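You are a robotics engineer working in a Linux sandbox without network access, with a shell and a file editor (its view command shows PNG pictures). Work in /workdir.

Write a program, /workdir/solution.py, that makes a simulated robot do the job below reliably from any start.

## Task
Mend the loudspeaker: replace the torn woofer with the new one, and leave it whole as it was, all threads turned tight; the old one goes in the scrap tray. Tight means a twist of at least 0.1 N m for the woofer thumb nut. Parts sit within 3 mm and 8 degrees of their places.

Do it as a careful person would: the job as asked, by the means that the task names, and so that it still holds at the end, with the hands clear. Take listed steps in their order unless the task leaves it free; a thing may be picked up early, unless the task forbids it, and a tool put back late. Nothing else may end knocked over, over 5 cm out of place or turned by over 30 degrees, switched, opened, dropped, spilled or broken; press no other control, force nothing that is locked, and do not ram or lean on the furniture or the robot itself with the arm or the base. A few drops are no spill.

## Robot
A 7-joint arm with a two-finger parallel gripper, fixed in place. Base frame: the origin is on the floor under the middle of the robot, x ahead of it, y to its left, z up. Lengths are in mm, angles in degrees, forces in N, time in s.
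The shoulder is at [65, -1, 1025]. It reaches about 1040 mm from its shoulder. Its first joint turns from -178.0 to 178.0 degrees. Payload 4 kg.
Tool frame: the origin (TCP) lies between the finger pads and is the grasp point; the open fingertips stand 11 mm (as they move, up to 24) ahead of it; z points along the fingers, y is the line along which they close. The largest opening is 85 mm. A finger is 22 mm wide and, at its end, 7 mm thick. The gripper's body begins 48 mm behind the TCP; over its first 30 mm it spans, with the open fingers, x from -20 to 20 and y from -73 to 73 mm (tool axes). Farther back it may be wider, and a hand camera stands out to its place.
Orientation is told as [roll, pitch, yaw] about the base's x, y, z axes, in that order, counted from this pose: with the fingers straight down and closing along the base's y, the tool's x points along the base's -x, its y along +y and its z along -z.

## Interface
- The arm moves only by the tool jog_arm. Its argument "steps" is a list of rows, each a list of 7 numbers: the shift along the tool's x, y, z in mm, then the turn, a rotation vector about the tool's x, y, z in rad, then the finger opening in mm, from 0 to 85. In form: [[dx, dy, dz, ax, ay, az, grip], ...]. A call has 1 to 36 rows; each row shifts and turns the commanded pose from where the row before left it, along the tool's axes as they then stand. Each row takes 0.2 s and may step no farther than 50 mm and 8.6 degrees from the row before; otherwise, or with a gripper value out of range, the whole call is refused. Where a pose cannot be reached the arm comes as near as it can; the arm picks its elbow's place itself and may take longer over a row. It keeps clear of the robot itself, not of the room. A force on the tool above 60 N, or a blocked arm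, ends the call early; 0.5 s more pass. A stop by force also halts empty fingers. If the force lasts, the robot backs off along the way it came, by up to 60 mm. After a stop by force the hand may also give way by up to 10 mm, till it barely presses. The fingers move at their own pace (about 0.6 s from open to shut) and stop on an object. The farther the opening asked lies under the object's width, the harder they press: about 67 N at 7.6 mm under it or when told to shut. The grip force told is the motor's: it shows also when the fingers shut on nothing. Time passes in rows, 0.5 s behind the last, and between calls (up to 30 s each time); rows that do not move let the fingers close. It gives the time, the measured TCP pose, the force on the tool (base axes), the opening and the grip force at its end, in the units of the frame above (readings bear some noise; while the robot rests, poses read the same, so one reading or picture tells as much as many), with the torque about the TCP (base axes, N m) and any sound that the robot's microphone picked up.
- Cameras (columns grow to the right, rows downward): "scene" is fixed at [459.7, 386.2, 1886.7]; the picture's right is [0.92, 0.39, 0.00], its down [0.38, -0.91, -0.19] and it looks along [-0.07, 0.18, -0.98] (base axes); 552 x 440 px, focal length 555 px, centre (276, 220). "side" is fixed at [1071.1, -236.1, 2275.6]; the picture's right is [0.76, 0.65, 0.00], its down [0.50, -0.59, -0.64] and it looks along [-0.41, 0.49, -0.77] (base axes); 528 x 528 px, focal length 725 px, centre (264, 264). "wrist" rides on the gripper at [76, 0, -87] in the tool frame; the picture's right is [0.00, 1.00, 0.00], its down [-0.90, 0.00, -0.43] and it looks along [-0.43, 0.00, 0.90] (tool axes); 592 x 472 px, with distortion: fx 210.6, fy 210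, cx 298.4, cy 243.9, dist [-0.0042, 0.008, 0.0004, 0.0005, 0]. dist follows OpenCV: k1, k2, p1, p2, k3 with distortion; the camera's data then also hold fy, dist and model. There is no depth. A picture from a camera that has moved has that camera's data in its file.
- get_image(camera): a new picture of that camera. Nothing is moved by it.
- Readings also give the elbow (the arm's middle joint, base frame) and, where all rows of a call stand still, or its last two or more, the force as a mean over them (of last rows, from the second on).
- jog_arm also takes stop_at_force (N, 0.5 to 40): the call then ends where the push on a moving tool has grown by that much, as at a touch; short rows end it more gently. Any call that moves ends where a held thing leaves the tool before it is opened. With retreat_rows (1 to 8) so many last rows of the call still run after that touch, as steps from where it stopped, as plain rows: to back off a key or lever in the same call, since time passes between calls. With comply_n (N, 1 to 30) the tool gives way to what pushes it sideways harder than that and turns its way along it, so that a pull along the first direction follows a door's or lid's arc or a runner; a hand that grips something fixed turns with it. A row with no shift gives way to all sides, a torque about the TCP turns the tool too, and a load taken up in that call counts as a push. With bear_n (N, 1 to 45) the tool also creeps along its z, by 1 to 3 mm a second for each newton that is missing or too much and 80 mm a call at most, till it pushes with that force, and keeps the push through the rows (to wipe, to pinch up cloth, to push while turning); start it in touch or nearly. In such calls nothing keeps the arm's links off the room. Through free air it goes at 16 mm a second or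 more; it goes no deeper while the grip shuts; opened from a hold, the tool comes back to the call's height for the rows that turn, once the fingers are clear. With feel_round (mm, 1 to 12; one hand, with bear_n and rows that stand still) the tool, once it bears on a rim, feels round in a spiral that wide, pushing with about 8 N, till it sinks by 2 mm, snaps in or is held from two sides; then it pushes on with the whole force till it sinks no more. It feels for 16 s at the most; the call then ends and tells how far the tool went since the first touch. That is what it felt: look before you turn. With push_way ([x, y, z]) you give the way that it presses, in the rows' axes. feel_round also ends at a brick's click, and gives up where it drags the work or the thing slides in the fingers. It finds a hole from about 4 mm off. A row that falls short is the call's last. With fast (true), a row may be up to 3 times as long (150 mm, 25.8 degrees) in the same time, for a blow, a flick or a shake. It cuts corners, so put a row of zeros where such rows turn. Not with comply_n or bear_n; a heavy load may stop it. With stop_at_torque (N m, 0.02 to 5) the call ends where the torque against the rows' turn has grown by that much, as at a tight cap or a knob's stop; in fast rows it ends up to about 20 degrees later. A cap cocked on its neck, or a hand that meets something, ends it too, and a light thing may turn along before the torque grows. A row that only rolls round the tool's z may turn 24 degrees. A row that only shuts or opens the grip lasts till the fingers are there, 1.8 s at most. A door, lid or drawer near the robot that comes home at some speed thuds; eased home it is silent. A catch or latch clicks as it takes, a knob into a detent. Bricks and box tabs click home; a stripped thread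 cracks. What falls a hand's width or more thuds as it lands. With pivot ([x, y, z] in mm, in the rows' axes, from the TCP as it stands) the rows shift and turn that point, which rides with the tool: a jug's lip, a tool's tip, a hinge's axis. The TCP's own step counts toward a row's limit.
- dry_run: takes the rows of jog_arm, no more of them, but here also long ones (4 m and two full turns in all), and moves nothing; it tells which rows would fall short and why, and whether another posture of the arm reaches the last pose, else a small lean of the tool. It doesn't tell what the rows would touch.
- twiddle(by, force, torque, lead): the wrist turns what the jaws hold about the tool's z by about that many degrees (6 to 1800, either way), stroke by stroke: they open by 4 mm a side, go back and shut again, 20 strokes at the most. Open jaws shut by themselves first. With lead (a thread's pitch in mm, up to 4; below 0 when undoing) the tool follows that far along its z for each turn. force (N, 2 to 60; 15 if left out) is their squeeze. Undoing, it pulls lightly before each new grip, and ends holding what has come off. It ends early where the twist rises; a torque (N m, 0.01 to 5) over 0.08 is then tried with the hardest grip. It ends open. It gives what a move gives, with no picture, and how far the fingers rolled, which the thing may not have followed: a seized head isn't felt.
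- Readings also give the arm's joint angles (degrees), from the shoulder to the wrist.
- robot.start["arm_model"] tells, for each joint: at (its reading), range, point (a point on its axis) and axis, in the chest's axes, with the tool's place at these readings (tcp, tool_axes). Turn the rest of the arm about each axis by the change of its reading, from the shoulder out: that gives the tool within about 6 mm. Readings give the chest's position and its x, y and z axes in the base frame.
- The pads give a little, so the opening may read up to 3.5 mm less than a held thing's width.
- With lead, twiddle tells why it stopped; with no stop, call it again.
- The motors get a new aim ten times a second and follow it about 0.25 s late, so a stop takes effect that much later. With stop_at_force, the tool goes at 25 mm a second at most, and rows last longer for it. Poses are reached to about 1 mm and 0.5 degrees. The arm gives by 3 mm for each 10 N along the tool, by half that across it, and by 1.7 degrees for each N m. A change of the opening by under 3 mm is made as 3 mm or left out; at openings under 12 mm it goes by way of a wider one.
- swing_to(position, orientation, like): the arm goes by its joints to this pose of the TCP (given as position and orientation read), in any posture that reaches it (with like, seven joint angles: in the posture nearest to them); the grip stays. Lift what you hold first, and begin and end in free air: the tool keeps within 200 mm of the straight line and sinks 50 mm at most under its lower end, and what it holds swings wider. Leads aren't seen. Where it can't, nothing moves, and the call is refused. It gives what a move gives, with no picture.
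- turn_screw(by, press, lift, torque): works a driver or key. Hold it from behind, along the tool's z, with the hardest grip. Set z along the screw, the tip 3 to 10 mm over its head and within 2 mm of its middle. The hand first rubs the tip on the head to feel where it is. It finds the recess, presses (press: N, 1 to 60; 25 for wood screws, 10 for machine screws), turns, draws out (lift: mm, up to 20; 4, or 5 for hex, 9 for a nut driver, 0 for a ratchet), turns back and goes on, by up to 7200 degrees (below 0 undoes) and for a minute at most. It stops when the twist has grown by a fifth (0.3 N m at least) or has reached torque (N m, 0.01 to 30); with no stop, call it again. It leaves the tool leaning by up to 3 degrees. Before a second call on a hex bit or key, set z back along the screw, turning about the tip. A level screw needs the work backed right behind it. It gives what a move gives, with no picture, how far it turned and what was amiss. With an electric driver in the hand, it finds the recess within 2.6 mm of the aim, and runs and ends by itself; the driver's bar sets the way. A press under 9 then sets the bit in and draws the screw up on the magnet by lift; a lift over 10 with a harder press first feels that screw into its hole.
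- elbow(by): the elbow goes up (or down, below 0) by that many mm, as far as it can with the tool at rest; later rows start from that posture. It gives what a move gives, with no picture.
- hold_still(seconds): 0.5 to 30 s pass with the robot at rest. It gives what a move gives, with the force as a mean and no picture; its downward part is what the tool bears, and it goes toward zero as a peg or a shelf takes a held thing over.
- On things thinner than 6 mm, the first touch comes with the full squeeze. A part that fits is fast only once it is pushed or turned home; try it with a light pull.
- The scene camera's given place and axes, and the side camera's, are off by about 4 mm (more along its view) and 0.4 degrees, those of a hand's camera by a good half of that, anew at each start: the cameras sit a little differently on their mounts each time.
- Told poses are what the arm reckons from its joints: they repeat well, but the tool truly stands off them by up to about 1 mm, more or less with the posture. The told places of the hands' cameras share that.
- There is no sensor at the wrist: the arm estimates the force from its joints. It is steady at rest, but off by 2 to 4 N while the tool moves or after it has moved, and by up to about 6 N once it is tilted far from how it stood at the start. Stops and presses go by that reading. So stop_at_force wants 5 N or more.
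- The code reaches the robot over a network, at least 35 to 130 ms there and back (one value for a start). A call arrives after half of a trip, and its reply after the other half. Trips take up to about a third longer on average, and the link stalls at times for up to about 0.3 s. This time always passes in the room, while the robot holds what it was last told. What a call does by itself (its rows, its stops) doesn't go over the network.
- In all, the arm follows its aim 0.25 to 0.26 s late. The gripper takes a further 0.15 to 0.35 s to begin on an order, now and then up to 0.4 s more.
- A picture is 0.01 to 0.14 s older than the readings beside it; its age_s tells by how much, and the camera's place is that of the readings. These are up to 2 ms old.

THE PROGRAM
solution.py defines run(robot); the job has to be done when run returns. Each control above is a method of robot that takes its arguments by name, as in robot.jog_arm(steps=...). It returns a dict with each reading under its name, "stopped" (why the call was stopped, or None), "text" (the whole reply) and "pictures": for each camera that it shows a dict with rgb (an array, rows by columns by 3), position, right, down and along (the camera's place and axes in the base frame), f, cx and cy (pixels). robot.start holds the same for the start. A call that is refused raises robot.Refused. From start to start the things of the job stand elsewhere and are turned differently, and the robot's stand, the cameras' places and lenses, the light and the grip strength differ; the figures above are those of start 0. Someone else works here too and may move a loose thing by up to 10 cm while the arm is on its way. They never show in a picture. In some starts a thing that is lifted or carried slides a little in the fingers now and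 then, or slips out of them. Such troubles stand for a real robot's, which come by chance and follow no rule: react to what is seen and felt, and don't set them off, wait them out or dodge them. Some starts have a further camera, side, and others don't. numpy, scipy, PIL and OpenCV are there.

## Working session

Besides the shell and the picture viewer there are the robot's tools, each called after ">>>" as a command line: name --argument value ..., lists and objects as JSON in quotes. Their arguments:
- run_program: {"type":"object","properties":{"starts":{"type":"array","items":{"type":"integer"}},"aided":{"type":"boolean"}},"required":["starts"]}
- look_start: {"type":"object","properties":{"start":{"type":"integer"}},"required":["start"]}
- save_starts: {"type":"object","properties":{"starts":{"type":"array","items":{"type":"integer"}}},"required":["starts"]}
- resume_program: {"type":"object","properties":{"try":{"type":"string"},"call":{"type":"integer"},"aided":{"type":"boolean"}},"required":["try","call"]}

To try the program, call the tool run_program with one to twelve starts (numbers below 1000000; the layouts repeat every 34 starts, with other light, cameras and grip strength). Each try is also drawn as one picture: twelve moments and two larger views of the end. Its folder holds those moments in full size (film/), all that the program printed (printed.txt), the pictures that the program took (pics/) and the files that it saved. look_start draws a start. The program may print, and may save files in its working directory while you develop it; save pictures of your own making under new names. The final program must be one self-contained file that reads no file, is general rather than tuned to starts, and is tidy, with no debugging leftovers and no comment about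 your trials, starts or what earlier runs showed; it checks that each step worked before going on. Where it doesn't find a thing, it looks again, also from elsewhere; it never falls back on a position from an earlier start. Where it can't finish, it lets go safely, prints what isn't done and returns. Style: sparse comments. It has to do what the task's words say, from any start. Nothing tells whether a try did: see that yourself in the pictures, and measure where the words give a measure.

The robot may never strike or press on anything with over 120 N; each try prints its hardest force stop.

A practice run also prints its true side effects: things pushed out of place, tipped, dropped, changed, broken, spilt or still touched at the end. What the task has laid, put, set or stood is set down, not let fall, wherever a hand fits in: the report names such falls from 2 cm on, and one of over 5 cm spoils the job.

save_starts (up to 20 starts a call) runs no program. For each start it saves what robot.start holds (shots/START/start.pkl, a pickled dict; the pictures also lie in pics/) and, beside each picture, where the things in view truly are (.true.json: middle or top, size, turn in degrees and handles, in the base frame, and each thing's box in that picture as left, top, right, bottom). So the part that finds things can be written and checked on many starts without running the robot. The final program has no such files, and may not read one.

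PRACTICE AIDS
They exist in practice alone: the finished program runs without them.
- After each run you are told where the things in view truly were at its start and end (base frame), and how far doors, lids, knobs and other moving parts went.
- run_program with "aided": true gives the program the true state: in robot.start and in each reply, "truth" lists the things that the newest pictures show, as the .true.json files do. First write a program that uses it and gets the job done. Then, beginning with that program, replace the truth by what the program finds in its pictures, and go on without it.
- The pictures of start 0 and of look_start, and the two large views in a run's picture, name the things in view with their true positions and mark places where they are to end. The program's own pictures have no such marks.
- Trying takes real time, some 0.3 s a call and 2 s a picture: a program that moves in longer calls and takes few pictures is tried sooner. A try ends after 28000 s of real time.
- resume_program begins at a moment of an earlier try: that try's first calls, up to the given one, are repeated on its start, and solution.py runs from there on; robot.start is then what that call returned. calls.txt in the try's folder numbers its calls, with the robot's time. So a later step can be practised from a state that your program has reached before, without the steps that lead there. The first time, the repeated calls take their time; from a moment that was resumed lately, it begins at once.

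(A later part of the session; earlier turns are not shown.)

>>> run_program --starts '[1,5,9,13,21,23,24,25,27,31]' --aided true

```text
start 1: the program ran to its end; ended at 1884 s after 1119 calls; force stops 0; side effects: none; picture: runs/022_start1/film.png
truly, at the start (base frame, mm): new woofer middle [-13.0, 656.0, 790.0], turned -93.0 degrees; woofer thumb nut middle [173.0, 533.0, 872.0], turned 0.0 degrees; woofer thumb nut middle [173.0, 637.0, 872.0], turned 0.0 degrees; woofer thumb nut middle [277.0, 533.0, 872.0], turned 0.0 degrees; woofer thumb nut middle [277.0, 637.0, 872.0], turned 0.0 degrees; speaker guard middle [225.0, 585.0, 878.0], turned 0.0 degrees; torn woofer middle [225.0, 585.0, 840.0], turned 0.0 degrees; scrap tray top [530.0, 600.0, 763.0], turned 0.0 degrees
truly, at the end (base frame, mm): new woofer middle [-13.0, 656.0, 790.0], turned -93.0 degrees; woofer thumb nut middle [158.0, 476.0, 769.0], turned 152.0 degrees; woofer thumb nut middle [173.0, 637.0, 872.0], turned 0.0 degrees; woofer thumb nut middle [277.0, 533.0, 872.0], turned 0.0 degrees; woofer thumb nut middle [304.0, 627.0, 869.0], turned 71.0 degrees; speaker guard middle [-202.0, 530.0, 774.0], turned 0.0 degrees; torn woofer middle [225.0, 585.0, 840.0], turned 0.0 degrees; scrap tray top [530.0, 600.0, 763.0], turned 0.0 degrees; loudspeaker middle [265.0, 585.0, 816.0], turned 0.0 degrees; repair board middle [240.0, 565.0, 754.0], turned 0.0 degrees; scrap tray middle [530.0, 600.0, 771.0], turned 0.0 degrees; speaker leaflet middle [575.0, 778.0, 893.0], turned 0.0 degrees; pencil middle [25.0, 790.0, 753.0], turned 0.0 degrees; pencil middle [1.0, 790.0, 753.0], turned 0.0 degrees; heavy stapler lever middle [165.0, 987.0, 954.0], turned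 to -0.0 degrees (shut 0.0, open 32.0); pencil middle [-23.0, 790.0, 753.0], turned 0.0 degrees
truly, parts that move: heavy stapler lever turns from 0 (shut) to 32 (open) degrees: -0 at the start, -0 to -0 on the way, -0 at the end; label printer print key slides from 0 (shut) to 3 (open) mm: -0 at the start, -0 to -0 on the way, -0 at the end; postal scale tare key slides from 0 (shut) to 3 (open) mm: -0 at the start, -0 to -0 on the way, -0 at the end; postal scale power key slides from 0 (shut) to 3 (open) mm: -0 at the start, -0 to -0 on the way, -0 at the end; hole punch lever turns from 0 (shut) to 34 (open) degrees: -0 at the start, -0 to -0 on the way, -0 at the end; hole punch chad tray slides from 0 (shut) to 120 (open) mm: 0 at the start, 0 to 0 on the way, 0 at the end
['ok', 'ok', 'ok', 'ok', 'FAILED the nut was not found', 'ok', 'ok', 'ok', 'ok', 'ok']

start 5: the program ran to its end; ended at 1389 s after 828 calls; force stops 1, the hardest at 60 N; side effects: none; picture: runs/022_start5/film.png
truly, at the start (base frame, mm): new woofer middle [288.0, 409.0, 790.0], turned -151.0 degrees; woofer thumb nut middle [393.0, 219.0, 872.0], turned -45.0 degrees; woofer thumb nut middle [467.0, 293.0, 872.0], turned -45.0 degrees; woofer thumb nut middle [467.0, 146.0, 872.0], turned -45.0 degrees; woofer thumb nut middle [540.0, 219.0, 872.0], turned -45.0 degrees; speaker guard middle [467.0, 219.0, 878.0], turned -45.0 degrees; torn woofer middle [467.0, 219.0, 840.0], turned -45.0 degrees; scrap tray top [693.0, 14.0, 763.0], turned -45.0 degrees; loudspeaker middle [495.0, 191.0, 816.0], turned -45.0 degrees; repair board middle [463.0, 195.0, 754.0], turned -45.0 degrees
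truly, at the end (base frame, mm): new woofer middle [288.0, 409.0, 790.0], turned -151.0 degrees; woofer thumb nut middle [332.0, 202.0, 769.0], turned -3.0 degrees; woofer thumb nut middle [467.0, 292.0, 872.0], turned -45.0 degrees; woofer thumb nut middle [451.0, 77.0, 769.0], turned -19.0 degrees; woofer thumb nut middle [540.0, 219.0, 872.0], turned -45.0 degrees; speaker guard middle [106.0, 504.0, 774.0], turned -45.0 degrees; torn woofer middle [467.0, 219.0, 840.0], turned -45.0 degrees; scrap tray top [693.0, 14.0, 763.0], turned -45.0 degrees; loudspeaker middle [495.0, 191.0, 816.0], turned -45.0 degrees; repair board middle [463.0, 194.0, 754.0], turned -45.0 degrees; scrap tray middle [693.0, 14.0, 771.0], turned -45.0 degrees; speaker leaflet middle [851.0, 109.0, 893.0], turned -45.0 degrees
truly, parts that move: heavy stapler lever turns from 0 (shut) to 32 (open) degrees: -0 at the start, -0 to -0 on the way, -0 at the end; label printer print key slides from 0 (shut) to 3 (open) mm: -0 at the start, -0 to -0 on the way, -0 at the end; postal scale pan slides from 0 (shut) to 12 (open) mm: 0.5 at the start, 0.5 to 0.5 on the way, 0.5 at the end; hole punch chad tray slides from 0 (shut) to 120 (open) mm: 0 at the start, 0 to 0 on the way, 0 at the end
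['ok', 'ok', 'FAILED the nut was not found', 'ok', 'ok', 'FAILED the nut was not found']

start 9: the program ran to its end; ended at 1764 s after 996 calls; force stops 0; side effects: none; picture: runs/022_start9/film.png
truly, at the start (base frame, mm): new woofer middle [95.0, 521.0, 790.0], turned -131.0 degrees; woofer thumb nut middle [273.0, 483.0, 872.0], turned 0.0 degrees; woofer thumb nut middle [273.0, 587.0, 872.0], turned 0.0 degrees; woofer thumb nut middle [377.0, 483.0, 872.0], turned 0.0 degrees; woofer thumb nut middle [377.0, 587.0, 872.0], turned 0.0 degrees; speaker guard middle [325.0, 535.0, 878.0], turned 0.0 degrees; torn woofer middle [325.0, 535.0, 840.0], turned 0.0 degrees; scrap tray top [630.0, 550.0, 763.0], turned 0.0 degrees; loudspeaker middle [365.0, 535.0, 816.0], turned 0.0 degrees; repair board middle [340.0, 515.0, 754.0], turned 0.0 degrees
truly, at the end (base frame, mm): new woofer middle [107.0, 515.0, 790.0], turned -91.0 degrees; woofer thumb nut middle [273.0, 483.0, 872.0], turned 0.0 degrees; woofer thumb nut middle [159.0, 581.0, 769.0], turned 2.0 degrees; woofer thumb nut middle [377.0, 483.0, 872.0], turned 0.0 degrees; woofer thumb nut middle [405.0, 749.0, 759.0], turned -128.0 degrees; speaker guard middle [-100.0, 478.0, 774.0], turned 0.0 degrees; torn woofer middle [325.0, 535.0, 840.0], turned 0.0 degrees; scrap tray top [630.0, 550.0, 763.0], turned 0.0 degrees; loudspeaker middle [365.0, 535.0, 816.0], turned 0.0 degrees; repair board middle [340.0, 515.0, 754.0], turned 0.0 degrees; pencil middle [125.0, 740.0, 753.0], turned 0.0 degrees; pencil middle [101.0, 740.0, 753.0], turned 0.0 degrees; pencil middle [77.0, 740.0, 753.0], turned 0.0 degrees; scrap tray middle [630.0, 550.0, 771.0], turned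 0.0 degrees; pencil middle [53.0, 740.0, 753.0], turned 0.0 degrees; heavy stapler lever middle [265.0, 937.0, 954.0], turned to -0.0 degrees (shut 0.0, open 32.0)
truly, parts that move: heavy stapler lever turns from 0 (shut) to 32 (open) degrees: -0 at the start, -0 to -0 on the way, -0 at the end; label printer print key slides from 0 (shut) to 3 (open) mm: -0 at the start, -0 to -0 on the way, -0 at the end; postal scale tare key slides from 0 (shut) to 3 (open) mm: -0 at the start, -0 to -0 on the way, -0 at the end; postal scale power key slides from 0 (shut) to 3 (open) mm: -0 at the start, -0 to -0 on the way, -0 at the end; hole punch lever turns from 0 (shut) to 34 (open) degrees: -0 at the start, -0 to -0 on the way, -0 at the end; hole punch chad tray slides from 0 (shut) to 120 (open) mm: 0 at the start, 0 to 0 on the way, 0 at the end; adding machine four key slides from 0 (shut) to 3 (open) mm: -0 at the start, -0 to -0 on the way, -0 at the end
['ok', 'FAILED the nut was not found', 'ok', 'ok', 'FAILED the nut cannot be got at']

start 13: the program ran to its end; ended at 1780 s after 898 calls; force stops 0; side effects: none; picture: runs/022_start13/film.png
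truly, at the start (base frame, mm): new woofer middle [73.0, 662.0, 790.0], turned -74.0 degrees; woofer thumb nut middle [223.0, 533.0, 872.0], turned 0.0 degrees; woofer thumb nut middle [223.0, 637.0, 872.0], turned 0.0 degrees; woofer thumb nut middle [327.0, 533.0, 872.0], turned 0.0 degrees; woofer thumb nut middle [327.0, 637.0, 872.0], turned 0.0 degrees; speaker guard middle [275.0, 585.0, 878.0], turned 0.0 degrees; torn woofer middle [275.0, 585.0, 840.0], turned 0.0 degrees; scrap tray top [580.0, 600.0, 763.0], turned 0.0 degrees
truly, at the end (base frame, mm): new woofer middle [73.0, 662.0, 790.0], turned -74.0 degrees; woofer thumb nut middle [223.0, 533.0, 872.0], turned 0.0 degrees; woofer thumb nut middle [163.0, 638.0, 769.0], turned -3.0 degrees; woofer thumb nut middle [346.0, 539.0, 868.0], turned 175.0 degrees; woofer thumb nut middle [327.0, 637.0, 872.0], turned 0.0 degrees; speaker guard middle [-116.0, 532.0, 774.0], turned 0.0 degrees; torn woofer middle [275.0, 585.0, 840.0], turned 0.0 degrees; scrap tray top [580.0, 600.0, 763.0], turned 0.0 degrees; loudspeaker middle [315.0, 585.0, 816.0], turned 0.0 degrees; repair board middle [290.0, 565.0, 754.0], turned 0.0 degrees; scrap tray middle [580.0, 600.0, 771.0], turned 0.0 degrees; speaker leaflet middle [625.0, 778.0, 893.0], turned 0.0 degrees; pencil middle [75.0, 790.0, 753.0], turned 0.0 degrees; pencil middle [51.0, 790.0, 753.0], turned 0.0 degrees; pencil middle [27.0, 790.0, 753.0], turned 0.0 degrees
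truly, parts that move: heavy stapler lever turns from 0 (shut) to 32 (open) degrees: -0 at the start, -0 to -0 on the way, -0 at the end; postal scale tare key slides from 0 (shut) to 3 (open) mm: -0 at the start, -0 to -0 on the way, -0 at the end; postal scale power key slides from 0 (shut) to 3 (open) mm: -0 at the start, -0 to -0 on the way, -0 at the end; adding machine one key slides from 0 (shut) to 3 (open) mm: -0 at the start, -0 to -0 on the way, -0 at the end; adding machine two key slides from 0 (shut) to 3 (open) mm: -0 at the start, -0 to -0 on the way, -0 at the end
['ok', 'FAILED the nut cannot be got at', 'FAILED the nut cannot be got at']

start 21: the program ran to its end; ended at 1558 s after 857 calls; force stops 0; side effects: none; picture: runs/022_start21/film.png
truly, at the start (base frame, mm): new woofer middle [365.0, 424.0, 790.0], turned -71.0 degrees; woofer thumb nut middle [499.0, 325.0, 872.0], turned -45.0 degrees; woofer thumb nut middle [573.0, 399.0, 872.0], turned -45.0 degrees; woofer thumb nut middle [573.0, 252.0, 872.0], turned -45.0 degrees; woofer thumb nut middle [646.0, 325.0, 872.0], turned -45.0 degrees; speaker guard middle [573.0, 325.0, 878.0], turned -45.0 degrees; torn woofer middle [573.0, 325.0, 840.0], turned -45.0 degrees; scrap tray top [799.0, 120.0, 763.0], turned -45.0 degrees
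truly, at the end (base frame, mm): new woofer middle [365.0, 424.0, 790.0], turned -71.0 degrees; woofer thumb nut middle [499.0, 325.0, 872.0], turned -45.0 degrees; woofer thumb nut middle [562.0, 446.0, 869.0], turned -30.0 degrees; woofer thumb nut middle [551.0, 191.0, 768.0], turned -17.0 degrees; woofer thumb nut middle [646.0, 325.0, 872.0], turned -45.0 degrees; speaker guard middle [242.0, 580.0, 774.0], turned -45.0 degrees; torn woofer middle [573.0, 325.0, 840.0], turned -45.0 degrees; scrap tray top [799.0, 120.0, 763.0], turned -45.0 degrees; loudspeaker middle [601.0, 297.0, 816.0], turned -45.0 degrees; repair board middle [569.0, 301.0, 754.0], turned -45.0 degrees; scrap tray middle [799.0, 120.0, 771.0], turned -45.0 degrees; speaker leaflet middle [957.0, 215.0, 893.0], turned -45.0 degrees
truly, parts that move: heavy stapler lever turns from 0 (shut) to 32 (open) degrees: -0 at the start, -0 to -0 on the way, -0 at the end; label printer print key slides from 0 (shut) to 3 (open) mm: -0 at the start, -0 to -0 on the way, -0 at the end; postal scale tare key slides from 0 (shut) to 3 (open) mm: -0 at the start, -0 to -0 on the way, -0 at the end; postal scale power key slides from 0 (shut) to 3 (open) mm: -0 at the start, -0 to -0 on the way, -0 at the end
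['ok', 'FAILED the nut cannot be got at', 'ok', 'ok', 'FAILED the nut was not found']

start 23: the program ran to its end; ended at 1366 s after 769 calls; force stops 0; side effects: none; picture: runs/022_start23/film.png
truly, at the start (base frame, mm): new woofer middle [87.0, 522.0, 790.0], turned -61.0 degrees; woofer thumb nut middle [273.0, 483.0, 872.0], turned 0.0 degrees; woofer thumb nut middle [273.0, 587.0, 872.0], turned 0.0 degrees; woofer thumb nut middle [377.0, 483.0, 872.0], turned 0.0 degrees; woofer thumb nut middle [377.0, 587.0, 872.0], turned 0.0 degrees; speaker guard middle [325.0, 535.0, 878.0], turned 0.0 degrees; torn woofer middle [325.0, 535.0, 840.0], turned 0.0 degrees; scrap tray top [630.0, 550.0, 763.0], turned 0.0 degrees
truly, at the end (base frame, mm): new woofer middle [87.0, 522.0, 790.0], turned -61.0 degrees; woofer thumb nut middle [273.0, 483.0, 872.0], turned 0.0 degrees; woofer thumb nut middle [214.0, 569.0, 768.0], turned 10.0 degrees; woofer thumb nut middle [378.0, 419.0, 769.0], turned 55.0 degrees; woofer thumb nut middle [377.0, 587.0, 872.0], turned 0.0 degrees; speaker guard middle [-109.0, 479.0, 774.0], turned 0.0 degrees; torn woofer middle [325.0, 535.0, 840.0], turned 0.0 degrees; scrap tray top [630.0, 550.0, 763.0], turned 0.0 degrees; loudspeaker middle [365.0, 535.0, 816.0], turned 0.0 degrees; repair board middle [340.0, 515.0, 754.0], turned 0.0 degrees; scrap tray middle [630.0, 550.0, 771.0], turned 0.0 degrees; speaker leaflet middle [675.0, 728.0, 893.0], turned 0.0 degrees
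truly, parts that move: heavy stapler lever turns from 0 (shut) to 32 (open) degrees: -0 at the start, -0 to -0 on the way, -0 at the end; label printer print key slides from 0 (shut) to 3 (open) mm: -0 at the start, -0 to -0 on the way, -0 at the end; postal scale tare key slides from 0 (shut) to 3 (open) mm: -0 at the start, -0 to -0 on the way, -0 at the end; adding machine four key slides from 0 (shut) to 3 (open) mm: -0 at the start, -0 to -0 on the way, -0 at the end
['ok', 'ok', 'FAILED the nut was not found', 'ok', 'ok', 'FAILED the nut was not found']

start 24: the program ran to its end; ended at 1157 s after 594 calls; force stops 0; side effects: none; picture: runs/022_start24/film.png
truly, at the start (base frame, mm): new woofer middle [416.0, 463.0, 790.0], turned 154.0 degrees; woofer thumb nut middle [464.0, 290.0, 872.0], turned -45.0 degrees; woofer thumb nut middle [537.0, 364.0, 872.0], turned -45.0 degrees; woofer thumb nut middle [537.0, 216.0, 872.0], turned -45.0 degrees; woofer thumb nut middle [611.0, 290.0, 872.0], turned -45.0 degrees; speaker guard middle [537.0, 290.0, 878.0], turned -45.0 degrees; torn woofer middle [537.0, 290.0, 840.0], turned -45.0 degrees; scrap tray top [764.0, 85.0, 763.0], turned -45.0 degrees
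truly, at the end (base frame, mm): new woofer middle [422.0, 463.0, 790.0], turned 141.0 degrees; woofer thumb nut middle [433.0, 379.0, 768.0], turned 101.0 degrees; woofer thumb nut middle [537.0, 363.0, 872.0], turned -45.0 degrees; woofer thumb nut middle [537.0, 216.0, 872.0], turned -45.0 degrees; woofer thumb nut middle [656.0, 322.0, 769.0], turned -38.0 degrees; speaker guard middle [211.0, 536.0, 774.0], turned -45.0 degrees; torn woofer middle [537.0, 290.0, 840.0], turned -45.0 degrees; scrap tray top [764.0, 85.0, 763.0], turned -45.0 degrees; loudspeaker middle [566.0, 261.0, 816.0], turned -45.0 degrees; repair board middle [534.0, 265.0, 754.0], turned -45.0 degrees; pencil middle [541.0, 576.0, 753.0], turned -45.0 degrees; pencil middle [524.0, 593.0, 753.0], turned -45.0 degrees; pencil middle [507.0, 610.0, 753.0], turned -45.0 degrees; pencil middle [490.0, 627.0, 753.0], turned -45.0 degrees; label cassette middle [424.0, 665.0, 774.0], turned -45.0 degrees
truly, parts that move: heavy stapler lever turns from 0 (shut) to 32 (open) degrees: -0 at the start, -0 to -0 on the way, -0 at the end; label printer print key slides from 0 (shut) to 3 (open) mm: -0 at the start, -0 to -0 on the way, -0 at the end; postal scale tare key slides from 0 (shut) to 3 (open) mm: -0 at the start, -0 to -0 on the way, -0 at the end; postal scale power key slides from 0 (shut) to 3 (open) mm: -0 at the start, -0 to -0 on the way, -0 at the end; hole punch lever turns from 0 (shut) to 34 (open) degrees: -0 at the start, -0 to -0 on the way, -0 at the end; hole punch chad tray slides from 0 (shut) to 120 (open) mm: 0 at the start, 0 to 0 on the way, 0 at the end
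['ok', 'ok', 'FAILED the nut was not found', 'FAILED the nut was not found']

start 25: the program ran to its end; ended at 1616 s after 953 calls; force stops 0; side effects: none; picture: runs/022_start25/film.png
truly, at the start (base frame, mm): new woofer middle [293.0, 354.0, 790.0], turned 97.0 degrees; woofer thumb nut middle [428.0, 255.0, 872.0], turned -45.0 degrees; woofer thumb nut middle [502.0, 328.0, 872.0], turned -45.0 degrees; woofer thumb nut middle [502.0, 181.0, 872.0], turned -45.0 degrees; woofer thumb nut middle [576.0, 255.0, 872.0], turned -45.0 degrees; speaker guard middle [502.0, 255.0, 878.0], turned -45.0 degrees; torn woofer middle [502.0, 255.0, 840.0], turned -45.0 degrees; scrap tray top [728.0, 50.0, 763.0], turned -45.0 degrees; loudspeaker middle [530.0, 226.0, 816.0], turned -45.0 degrees; repair board middle [498.0, 230.0, 754.0], turned -45.0 degrees
truly, at the end (base frame, mm): new woofer middle [293.0, 354.0, 790.0], turned 97.0 degrees; woofer thumb nut middle [429.0, 254.0, 872.0], turned -45.0 degrees; woofer thumb nut middle [537.0, 366.0, 769.0], turned -151.0 degrees; woofer thumb nut middle [502.0, 181.0, 872.0], turned -45.0 degrees; woofer thumb nut middle [640.0, 267.0, 769.0], turned -12.0 degrees; speaker guard middle [172.0, 510.0, 774.0], turned -45.0 degrees; torn woofer middle [502.0, 255.0, 840.0], turned -45.0 degrees; scrap tray top [728.0, 50.0, 763.0], turned -45.0 degrees; loudspeaker middle [530.0, 226.0, 816.0], turned -45.0 degrees; repair board middle [499.0, 230.0, 754.0], turned -45.0 degrees; scrap tray middle [728.0, 50.0, 771.0], turned -45.0 degrees; speaker leaflet middle [886.0, 144.0, 893.0], turned -45.0 degrees; heavy stapler lever middle [744.0, 581.0, 954.0], turned to -0.0 degrees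 (shut 0.0, open 32.0); pencil middle [506.0, 541.0, 753.0], turned -45.0 degrees; hole punch lever middle [929.0, 455.0, 929.0], turned to -0.0 degrees (shut 0.0, open 34.0); pencil middle [489.0, 558.0, 753.0], turned -45.0 degrees
truly, parts that move: heavy stapler lever turns from 0 (shut) to 32 (open) degrees: -0 at the start, -0 to -0 on the way, -0 at the end; label printer print key slides from 0 (shut) to 3 (open) mm: -0 at the start, -0 to -0 on the way, -0 at the end; postal scale tare key slides from 0 (shut) to 3 (open) mm: -0 at the start, -0 to -0 on the way, -0 at the end; hole punch chad tray slides from 0 (shut) to 120 (open) mm: 0 at the start, 0 to 0 on the way, 0 at the end; hole punch lever turns from 0 (shut) to 34 (open) degrees: -0 at the start, -0 to -0 on the way, -0 at the end
['ok', 'ok', 'ok', 'ok', 'FAILED the nut was not found', 'ok', 'ok', 'FAILED the nut was not found']

start 27: the program ran to its end; ended at 1621 s after 908 calls; force stops 0; side effects: none; picture: runs/022_start27/film.png
truly, at the start (base frame, mm): new woofer middle [720.0, -14.0, 790.0], turned 77.0 degrees; woofer thumb nut middle [583.0, -173.0, 872.0], turned -90.0 degrees; woofer thumb nut middle [687.0, -173.0, 872.0], turned -90.0 degrees; woofer thumb nut middle [583.0, -277.0, 872.0], turned -90.0 degrees; woofer thumb nut middle [687.0, -277.0, 872.0], turned -90.0 degrees; speaker guard middle [635.0, -225.0, 878.0], turned -90.0 degrees; torn woofer middle [635.0, -225.0, 840.0], turned -90.0 degrees; scrap tray top [650.0, -530.0, 763.0], turned -90.0 degrees; loudspeaker middle [635.0, -265.0, 816.0], turned -90.0 degrees
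truly, at the end (base frame, mm): new woofer middle [720.0, -14.0, 790.0], turned 77.0 degrees; woofer thumb nut middle [583.0, -174.0, 872.0], turned -90.0 degrees; woofer thumb nut middle [741.0, -143.0, 769.0], turned 26.0 degrees; woofer thumb nut middle [531.0, -307.0, 769.0], turned 82.0 degrees; woofer thumb nut middle [687.0, -278.0, 872.0], turned -90.0 degrees; speaker guard middle [580.0, 167.0, 774.0], turned -90.0 degrees; torn woofer middle [635.0, -226.0, 840.0], turned -90.0 degrees; scrap tray top [650.0, -530.0, 763.0], turned -90.0 degrees; loudspeaker middle [635.0, -266.0, 816.0], turned -90.0 degrees; repair board middle [615.0, -240.0, 754.0], turned -90.0 degrees; pencil middle [840.0, -25.0, 753.0], turned -90.0 degrees; pencil middle [840.0, -1.0, 753.0], turned -90.0 degrees; pencil middle [840.0, 23.0, 753.0], turned -90.0 degrees; pencil middle [840.0, 47.0, 753.0], turned -90.0 degrees; heavy stapler lever middle [1037.0, -165.0, 954.0], turned to -0.0 degrees (shut 0.0, open 32.0); label cassette middle [820.0, 120.0, 774.0], turned -90.0 degrees
truly, parts that move: heavy stapler lever turns from 0 (shut) to 32 (open) degrees: -0 at the start, -0 to -0 on the way, -0 at the end; label printer print key slides from 0 (shut) to 3 (open) mm: -0 at the start, -0 to -0 on the way, -0 at the end; postal scale tare key slides from 0 (shut) to 3 (open) mm: -0 at the start, -0 to -0 on the way, -0 at the end
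['ok', 'ok', 'FAILED the nut was not found', 'ok', 'ok', 'ok', 'ok', 'FAILED the nut was not found']

start 31: the program ran to its end; ended at 1731 s after 910 calls; force stops 0; side effects: none; picture: runs/022_start31/film.png
truly, at the start (base frame, mm): new woofer middle [-7.0, 580.0, 790.0], turned 5.0 degrees; woofer thumb nut middle [123.0, 433.0, 872.0], turned 0.0 degrees; woofer thumb nut middle [123.0, 537.0, 872.0], turned 0.0 degrees; woofer thumb nut middle [227.0, 433.0, 872.0], turned 0.0 degrees; woofer thumb nut middle [227.0, 537.0, 872.0], turned 0.0 degrees; speaker guard middle [175.0, 485.0, 878.0], turned 0.0 degrees; torn woofer middle [175.0, 485.0, 840.0], turned 0.0 degrees; scrap tray top [480.0, 500.0, 763.0], turned 0.0 degrees; loudspeaker middle [215.0, 485.0, 816.0], turned 0.0 degrees; repair board middle [190.0, 465.0, 754.0], turned 0.0 degrees
truly, at the end (base frame, mm): new woofer middle [-7.0, 580.0, 790.0], turned 5.0 degrees; woofer thumb nut middle [124.0, 433.0, 872.0], turned 0.0 degrees; woofer thumb nut middle [-56.0, 511.0, 768.0], turned 141.0 degrees; woofer thumb nut middle [228.0, 433.0, 872.0], turned 0.0 degrees; woofer thumb nut middle [256.0, 660.0, 759.0], turned -177.0 degrees; speaker guard middle [-215.0, 429.0, 774.0], turned 0.0 degrees; torn woofer middle [176.0, 485.0, 840.0], turned 0.0 degrees; scrap tray top [480.0, 500.0, 763.0], turned 0.0 degrees; loudspeaker middle [216.0, 485.0, 816.0], turned 0.0 degrees; repair board middle [190.0, 465.0, 754.0], turned 0.0 degrees; scrap tray middle [480.0, 500.0, 771.0], turned 0.0 degrees; heavy stapler lever middle [115.0, 887.0, 954.0], turned to -0.0 degrees (shut 0.0, open 32.0); speaker leaflet middle [538.0, 673.0, 893.0], turned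 0.0 degrees; pencil middle [-25.0, 690.0, 753.0], turned 0.0 degrees; hole punch chad tray middle [335.0, 889.0, 757.0], slid to 0.0 (shut 0.0, open 120.0); hole punch lever middle [335.0, 929.0, 929.0], turned to -0.0 degrees (shut 0.0, open 34.0)
truly, parts that move: heavy stapler lever turns from 0 (shut) to 32 (open) degrees: -0 at the start, -0 to -0 on the way, -0 at the end; label printer print key slides from 0 (shut) to 3 (open) mm: -0 at the start, -0 to -0 on the way, -0 at the end; postal scale tare key slides from 0 (shut) to 3 (open) mm: -0 at the start, -0 to -0 on the way, -0 at the end; postal scale power key slides from 0 (shut) to 3 (open) mm: -0 at the start, -0 to -0 on the way, -0 at the end; adding machine zero key slides from 0 (shut) to 3 (open) mm: -0 at the start, -0 to -0 on the way, -0 at the end; adding machine total key slides from 0 (shut) to 3 (open) mm: -0 at the start, -0 to -0 on the way, -0 at the end; hole punch lever turns from 0 (shut) to 34 (open) degrees: -0 at the start, -0 to -0 on the way, -0 at the end; hole punch chad tray slides from 0 (shut) to 120 (open) mm: 0 at the start, 0 to 0 on the way, 0 at the end
['ok', 'FAILED the nut was not found', 'ok', 'ok', 'FAILED the nut cannot be got at']
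```

```bash
cd /workdir; for s in 1 5 9 13 21 23 24 25 27 31; do echo "== $s"; grep -E "^> trial|INJECT|^! |= retrieve|= stand_up|= find nut" runs/022_start$s/log.txt | sed -E 's/ +/ /g; s/ y-?[0-9.]+//; s/= find nut \([^)]*\) ->/F/; s/Trouble //; s/> trial \(([-0-9]+), ([-0-9]+)\)/\nT\1,\2/' | cut -c1-70 | tr '\n' '|' | sed 's/||/\n/g' | grep -E "bring|locate|! find" | cut -c1-900; done
```

```text
== 1
T-1,-1 4|INJECT board [ -67. -108.]|! find the nut was not found|! find the nut was not found|! locate the nut was not found|! bring the nut was not found| F (51.2 53.1 2.5 y0.0 t1.7,2.5) 
== 5
T-1,-1 2|INJECT board [ -83. -106.]|! find the nut was not found|! find the nut was not found|! locate the nut was not found|! bring the nut was not found| F (73.4 -47.3 9.8 y45.1 t9.3,92.9) | = stand_up 0 -> None | F (79.2 -41.3 0.4 y45.1 t0.9,-1.0) 
T1,-1 2|INJECT board [ 90. -111.]|! find the nut was not found|! find the nut was not found|! locate the nut was not found|! bring the nut was not found|
== 9
T-1,1 1|INJECT nut (-69.8 45.4 20.5 t0.0,0.0)| F (-166.2 50.0 -78.5 y-0.1 t163.3,10.6) |! retrieve something is in the way of the hand| F (-163.2 39.8 -97.3 y-0.1 t-33.5,-11.2) |! retrieve the nut could not be gripped| F (-193.2 -66.1 -60.2 y-0.1 t33.6,-105.5) |! retrieve something is in the way of the hand| F (-189.2 -53.7 -33.3 y-0.1 t-98.8,63.3) |! stand_up the nut could not be gripped| F (-193.0 -58.5 -35.9 y-0.1 t-103.5,69.9) |! stand_up the nut could not be gripped| F (-189.9 -55.4 -34.2 y-0.1 t-103.4,61.9) |! stand_up the nut could not be gripped| F (-180.7 -43.3 -33.6 y-0.1 t89.5,-89.1) |! stand_up the nut could not be gripped| F (-187.7 -52.5 -31.4 y-0.1 t-107.9,61.1) |! stand_up the nut could not be gripped| F (-197.8 -59.1 -31.9 y-0.1 t-80.2,92.4) |! stand_up the nut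 could not be gripped| F (-181.9 -30.2 -44.7 y-0.1 t43.0,-43.4) |! stand_up the nut could not be gripped|! find 
T1,1 2|INJECT board [ 54. 107.]| F (83.0 204.9 -79.4 y-0.1 t-155.1,-11.9) |! retrieve the arm does not reach| F (71.9 219.4 -95.6 y-0.1 t54.2,69.6) |! retrieve the arm does not reach| F (72.3 219.5 -94.7 y-0.1 t57.7,68.7) |! retrieve the arm does not reach| F (72.8 221.0 -96.2 y-0.1 t60.1,65.2) |! retrieve the arm does not reach| F (72.3 219.8 -95.2 y-0.1 t57.8,66.9) |! retrieve the arm does not reach| F (72.8 219.6 -94.2 y-0.1 t59.2,64.8) |! retrieve the arm does not reach| F (72.2 219.4 -93.0 y-0.1 t59.7,66.5) |! retrieve the arm does not reach| F (72.7 220.1 -96.7 y-0.1 t55.1,70.7) |! retrieve the arm does not reach| F (71.9 219.0 -94.0 y-0.1 t56.3,70.6) |! retrieve the arm does not reach| F (71.9 219.0 -94.1 y-0.1 t55.5,69.5) |! retrieve the arm does not reach| F (72.5 219.8 -95.2 y-0.1 t57.4,66.3) |! retrieve the arm does not reach| F (72.2 219.0 -93.2 y-0.1 t59.1,67.3) |! retrieve 
== 13
T1,-1 1|INJECT nut (51.2 -52.0 19.8 t0.1,-0.1)| F (68.2 -48.8 5.6 y0.2 t54.7,49.4) |! stand_up the nut could not be gripped| F (71.5 -34.9 8.9 y0.2 t91.0,-9.3) |! stand_up the nut could not be gripped| F (71.3 -34.5 7.7 y0.2 t84.4,-6.1) |! stand_up the nut could not be gripped| F (71.4 -34.8 7.7 y0.2 t84.3,-7.6) |! stand_up the nut could not be gripped| F (71.3 -34.6 7.7 y0.2 t86.0,-6.8) |! stand_up the nut could not be gripped| F (71.0 -34.5 7.4 y0.2 t84.5,-5.2) |! stand_up the nut could not be gripped| F (71.1 -34.6 7.1 y0.2 t82.7,-5.2) |! stand_up the nut could not be gripped| F (71.6 -34.8 8.1 y0.2 t85.3,-7.2) |! stand_up the nut could not be gripped| F (71.2 -34.6 8.5 y0.2 t87.0,-5.8) |! stand_up the nut could not be gripped| F (71.3 -34.8 7.5 y0.2 t85.0,-6.3) |! stand_up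 the nut could not be gripped| F (71.3 -34.8 7.6 y0.2 t84.5,-6.0) |! stand_up the nut could not be gripped| F (71
T-1,1 0|INJECT nut (-52.0 51.9 19.8 t0.0,-0.0)| F (71.3 -34.2 6.6 y0.2 t80.2,-3.2) |! stand_up the nut could not be gripped| F (71.2 -34.7 8.0 y0.2 t84.9,-4.5) |! stand_up the nut could not be gripped| F (71.3 -34.6 8.0 y0.2 t85.6,-4.5) |! stand_up the nut could not be gripped| F (71.4 -34.5 7.7 y0.2 t85.8,-4.2) |! stand_up the nut could not be gripped| F (71.2 -34.9 8.2 y0.2 t87.9,-5.1) |! stand_up the nut could not be gripped| F (71.4 -34.7 8.0 y0.2 t85.3,-5.3) |! stand_up the nut could not be gripped| F (71.5 -34.6 8.2 y0.2 t88.1,-5.3) |! stand_up the nut could not be gripped| F (71.2 -34.7 8.3 y0.2 t89.7,-4.4) |! stand_up the nut could not be gripped| F (70.9 -34.8 7.7 y0.2 t83.3,-3.2) |! stand_up the nut could not be gripped| F (71.5 -34.6 7.6 y0.2 t85.8,-4.8) |! stand_up the nut could not be gripped| F (70.9 -34.8 7.8 y0.2 t85.9,-3.0) |! stand_up the nut could not be gripped| F (70
== 21
T-1,1 1|INJECT nut (-70.4 45.5 19.1 t0.0,-0.1)| F (-93.1 69.9 20.9 y44.9 t-35.4,170.2) |! stand_up the nut cannot be stood up| F (-92.6 71.3 20.3 y44.9 t101.7,146.2) |! stand_up the nut cannot be stood up| F (-93.4 71.7 20.5 y44.9 t109.9,138.1) |! stand_up the nut cannot be stood up| F (-93.5 72.0 20.3 y44.9 t100.0,146.7) |! stand_up the nut cannot be stood up| F (-93.3 72.8 20.5 y44.9 t104.2,142.6) |! stand_up the nut cannot be stood up| F (-92.7 72.5 20.5 y44.9 t-111.0,-138.2) |! stand_up the nut cannot be stood up| F (-93.3 74.2 20.3 y44.9 t98.1,149.0) |! stand_up the nut cannot be stood up| F (-93.9 75.1 20.7 y44.9 t98.2,144.3) |! stand_up the nut cannot be stood up| F (-93.6 75.8 20.5 y44.9 t106.5,142.4) |! stand_up the nut cannot be stood up| F (-94.1 75.2 20.8 y44.9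 t-130.6,114.6) |! stand_up the nut cannot be stood up| F (-94.3 75.6 21.0 y44.9 t-136.8,104.3) |! stand_up the nut c
T1,-1 2|INJECT board [ 76. -105.]|! find the nut was not found|! find the nut was not found|! locate the nut was not found|! bring the nut was not found|
== 23
T-1,1 2|INJECT board [-111. 41.]|! find the nut was not found|! find the nut was not found|! locate the nut was not found|! bring the nut was not found
T1,-1 2|INJECT board [ 50. -109.]|! find the nut was not found|! find the nut was not found|! locate the nut was not found|! bring the nut was not found|
== 24
T1,1 2|INJECT board [ 61. 107.]|! find the nut was not found|! find the nut was not found|! locate the nut was not found|! bring the nut was not found
T-1,-1 0|INJECT nut (-52.4 -51.4 20.2 t0.1,0.1)| F (-144.5 -17.7 -89.6 y44.8 t-74.6,62.3) |! retrieve something is in the way of the hand|! find the nut was not found| F (-140.5 -14.5 -98.9 y44.8 t-8.2,6.8) |! retrieve something is in the way of the hand|! find the nut was not found|! find the nut was not found|! locate the nut was not found|! bring the nut was not found|
== 25
T-1,1 4|INJECT board [-58. 110.]|! find the nut was not found|! find the nut was not found|! locate the nut was not found|! bring the nut was not found
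T1,1 2|INJECT board [ 88. 106.]|! find the nut was not found|! find the nut was not found|! locate the nut was not found|! bring the nut was not found|
== 27
T1,-1 2|INJECT board [ 83. -107.]|! find the nut was not found|! find the nut was not found|! locate the nut was not found|! bring the nut was not found
T-1,1 4|INJECT board [-81. 108.]|! find the nut was not found|! find the nut was not found|! locate the nut was not found|! bring the nut was not found|
== 31
T-1,1 1|INJECT nut (-51.9 51.8 19.6 t-0.1,-0.0)| F (-181.2 -41.6 -91.6 y0.2 t-78.2,45.6) |! retrieve the nut could not be gripped| F (-182.6 -34.7 -95.6 y0.2 t-18.7,45.5) |! retrieve the nut could not be gripped| F (-182.4 -33.6 -95.7 y0.2 t-18.7,47.5) |! retrieve the nut could not be gripped| F (-183.2 -32.0 -95.6 y0.2 t-14.5,47.4) |! retrieve the nut could not be gripped|! find the nut was not found|! find the nut was not found|! locate the nut was not found|! bring the nut was not found
T1,1 2|INJECT board [ 63. 107.]| F (79.4 183.3 -94.2 y0.2 t104.3,1.7) |! retrieve the arm does not reach| F (79.6 173.8 -80.1 y0.2 t-179.1,-12.8) |! retrieve the arm does not reach| F (79.3 174.2 -80.7 y0.2 t175.4,32.1) |! retrieve the arm does not reach| F (79.4 174.2 -80.2 y0.1 t-179.1,-16.7) |! retrieve the arm does not reach| F (79.1 173.4 -80.0 y0.2 t-178.7,4.6) |! retrieve the arm does not reach| F (79.1 173.7 -80.5 y0.2 t177.8,26.0) |! retrieve the arm does not reach| F (79.2 174.3 -79.8 y0.2 t179.1,10.1) |! retrieve the arm does not reach| F (79.5 174.3 -80.1 y0.2 t179.2,8.1) |! retrieve the arm does not reach| F (79.4 174.1 -79.9 y0.2 t178.1,18.9) |! retrieve the arm does not reach| F (79.3 174.3 -81.1 y0.2 t177.1,25.6) |! retrieve the arm does not reach| F (79.1 174.0 -81.0 y0.2 t177.0,32.1) |! retrieve the arm does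 not reach| F (79.4 173.7 -80.0 y0.2 t179.5,11.8) |! retrieve t
```

```bash
cd /workdir && cat dev/t_nut2.py; cat dev/lib.py | head -60
```

```text
exec(open('/workdir/dev/lib.py').read())
exec(open('/workdir/src/b_arm.py').read()); exec(open('/workdir/src/c_job.py').read())
import re
N = bad = was = 0; seen = set(); errs = []
for d in sorted(glob.glob(sys.argv[1])):
    pics = []
    for l in open(d + '/log.txt'):
        m = re.match(r'\s+#(\d+) PIC', l)
        if m: pics.append(int(m.group(1)))
        m = re.match(r'\s+= spot_nut nut \[v v v\] \((\S+) (\S+) (\S+) .*\) (\S+) -> \[\((\S+) (\S+) (\S+) y\S+ t(\S+),(\S+)\) (\S+)\]', l)
        if not m: continue
        a = [float(x) for x in m.groups()]
        vs = [rview(f'{d}/v{n}.pkl') for n in pics[-3:]]; sp = vs[0].speaker
        nuts = {tuple(np.round(np.array(t['centre']) / 4)): t for v in vs for t in tr(v, 'woofer thumb nut')}.values()
        t = min(nuts, key=lambda t: np.linalg.norm(apply(sp, a[4:7]) - t['centre']))
        key = (d, tuple(np.round(np.array(t['centre']) / 6)), t['tilt'] // 30, a[3])
        if key in seen or a[9] < .1: continue
        seen.add(key)
        j = Job.__new__(Job); j.speaker = sp; j.part = THE_NUT
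        j.nuts = {i: pose(*apply(np.linalg.inv(sp), o['centre']) - [0, 0, 10]) for i, o in enumerate(nuts) if np.linalg.norm(np.subtract(o['centre'], t['centre'])) > 8}
        j.new_woofer = pickle.load(open(sorted(glob.glob(d + '/state*.pkl'), key=lambda f: int(re.findall(r'\d+', f)[-1]))[-1], 'rb'))['new_woofer']
        T, q = j.spot_nut(THE_NUT, vs, sp @ pose(*a[:3]), a[3])
        e = np.linalg.norm(apply(T, [0, 0, 10]) - t['centre']); old = np.hypot(a[7], a[8]); old = min(old, 360 - old)
        N += 1; b = abs(slant(T) - t['tilt']) > 20 or e > 4; w = abs(old - t['tilt']) > 20; bad += b; was += w; errs.append(e)
        if b or w: print(d[5:], pics[-1], 'true', apply(np.linalg.inv(sp), t['centre']).round(), t['tilt'], 'tilt %d (was %d) err %.1f q %.2f' % (slant(T), old, e, q))
print(N, 'cases; bad', bad, 'was', was, 'median err %.1f' % np.median(errs))
import sys, json, glob, pickle, time
import numpy as np, cv2
np.set_printoptions(suppress=True, precision=2, linewidth=170)
exec(open('/workdir/src/a_vision.py').read())
def wview(f, gap=85, mount=None):
    p = pickle.load(open(f, 'rb')); T = np.eye(4); T[:3,:3] = p['R']; T[:3,3] = p['tcp']
    H = T @ np.array([[0,1,0,0],[1,0,0,0],[0,0,-1,0],[0,0,0,1.]]); v = View(p, H, between(H, camera_pose(p)), gap); v.truth = p.get('truth'); v.rgb = p['rgb']
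    if mount is not None: v.camera = v.mounted(mount)
    return v
def tr(v, name): return [t for t in v.truth if t['name'] == name]
def draw(v, items, s=2, crop=None):
    im = np.clip(v.image[..., 0:1] + 0 * v.image, 0, 1)
    L, Y, R = cv2.split(v.image); b = L - 2 * Y / 3; rg = b + Y; im = np.dstack([b, rg - R / 2, rg + R / 2])
    im = (255 * np.clip(im, 0, 1) ** 1.3).astype(np.uint8); im[v.clear == 0, 0] = np.maximum(im[v.clear == 0, 0], 110)
    im = cv2.resize(im, None, fx=s, fy=s, interpolation=cv2.INTER_CUBIC)
    for (m, T), col in zip(items, [(0,255,0),(0,0,255),(255,255,0),(255,0,255)]*5):
        for p in v.project(outline(m, T, v.camera[:3,3])[0]):
            if np.abs(p).max() < 3000: cv2.circle(im, tuple(int(c) for c in (p + .5) * s), 1, col, -1)
    if crop: im = im[crop[1]*s:crop[3]*s, crop[0]*s:crop[2]*s]
    return im
def mont(f, ims, cols):
    h = max(i.shape[0] for i in ims); w = max(i.shape[1] for i in ims); W = np.zeros((h * -(-len(ims) // cols), w * cols, 3), np.uint8)
    for k, i in enumerate(ims): W[k//cols*h:k//cols*h+i.shape[0], k%cols*w:k%cols*w+i.shape[1]] = i
    cv2.imwrite(f, W)
def show(T): p = parts(T); return np.round([*p[:4], *p[4]], 2)

def rview(f):
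    p = pickle.load(open(f, 'rb')); p['rgb'] = cv2.imdecode(p['jpg'], 1)[..., ::-1].copy()
    v = View(p, p['hand'], p['lens'], p['gap']) if 'dist' in p else View(p)
    if v.hand is not None: v.camera = v.mounted(p['mount'])
    v.truth, v.rgb, v.speaker, v.mount = p['truth'], p['rgb'], p['speaker'], p['mount']
    return v
```

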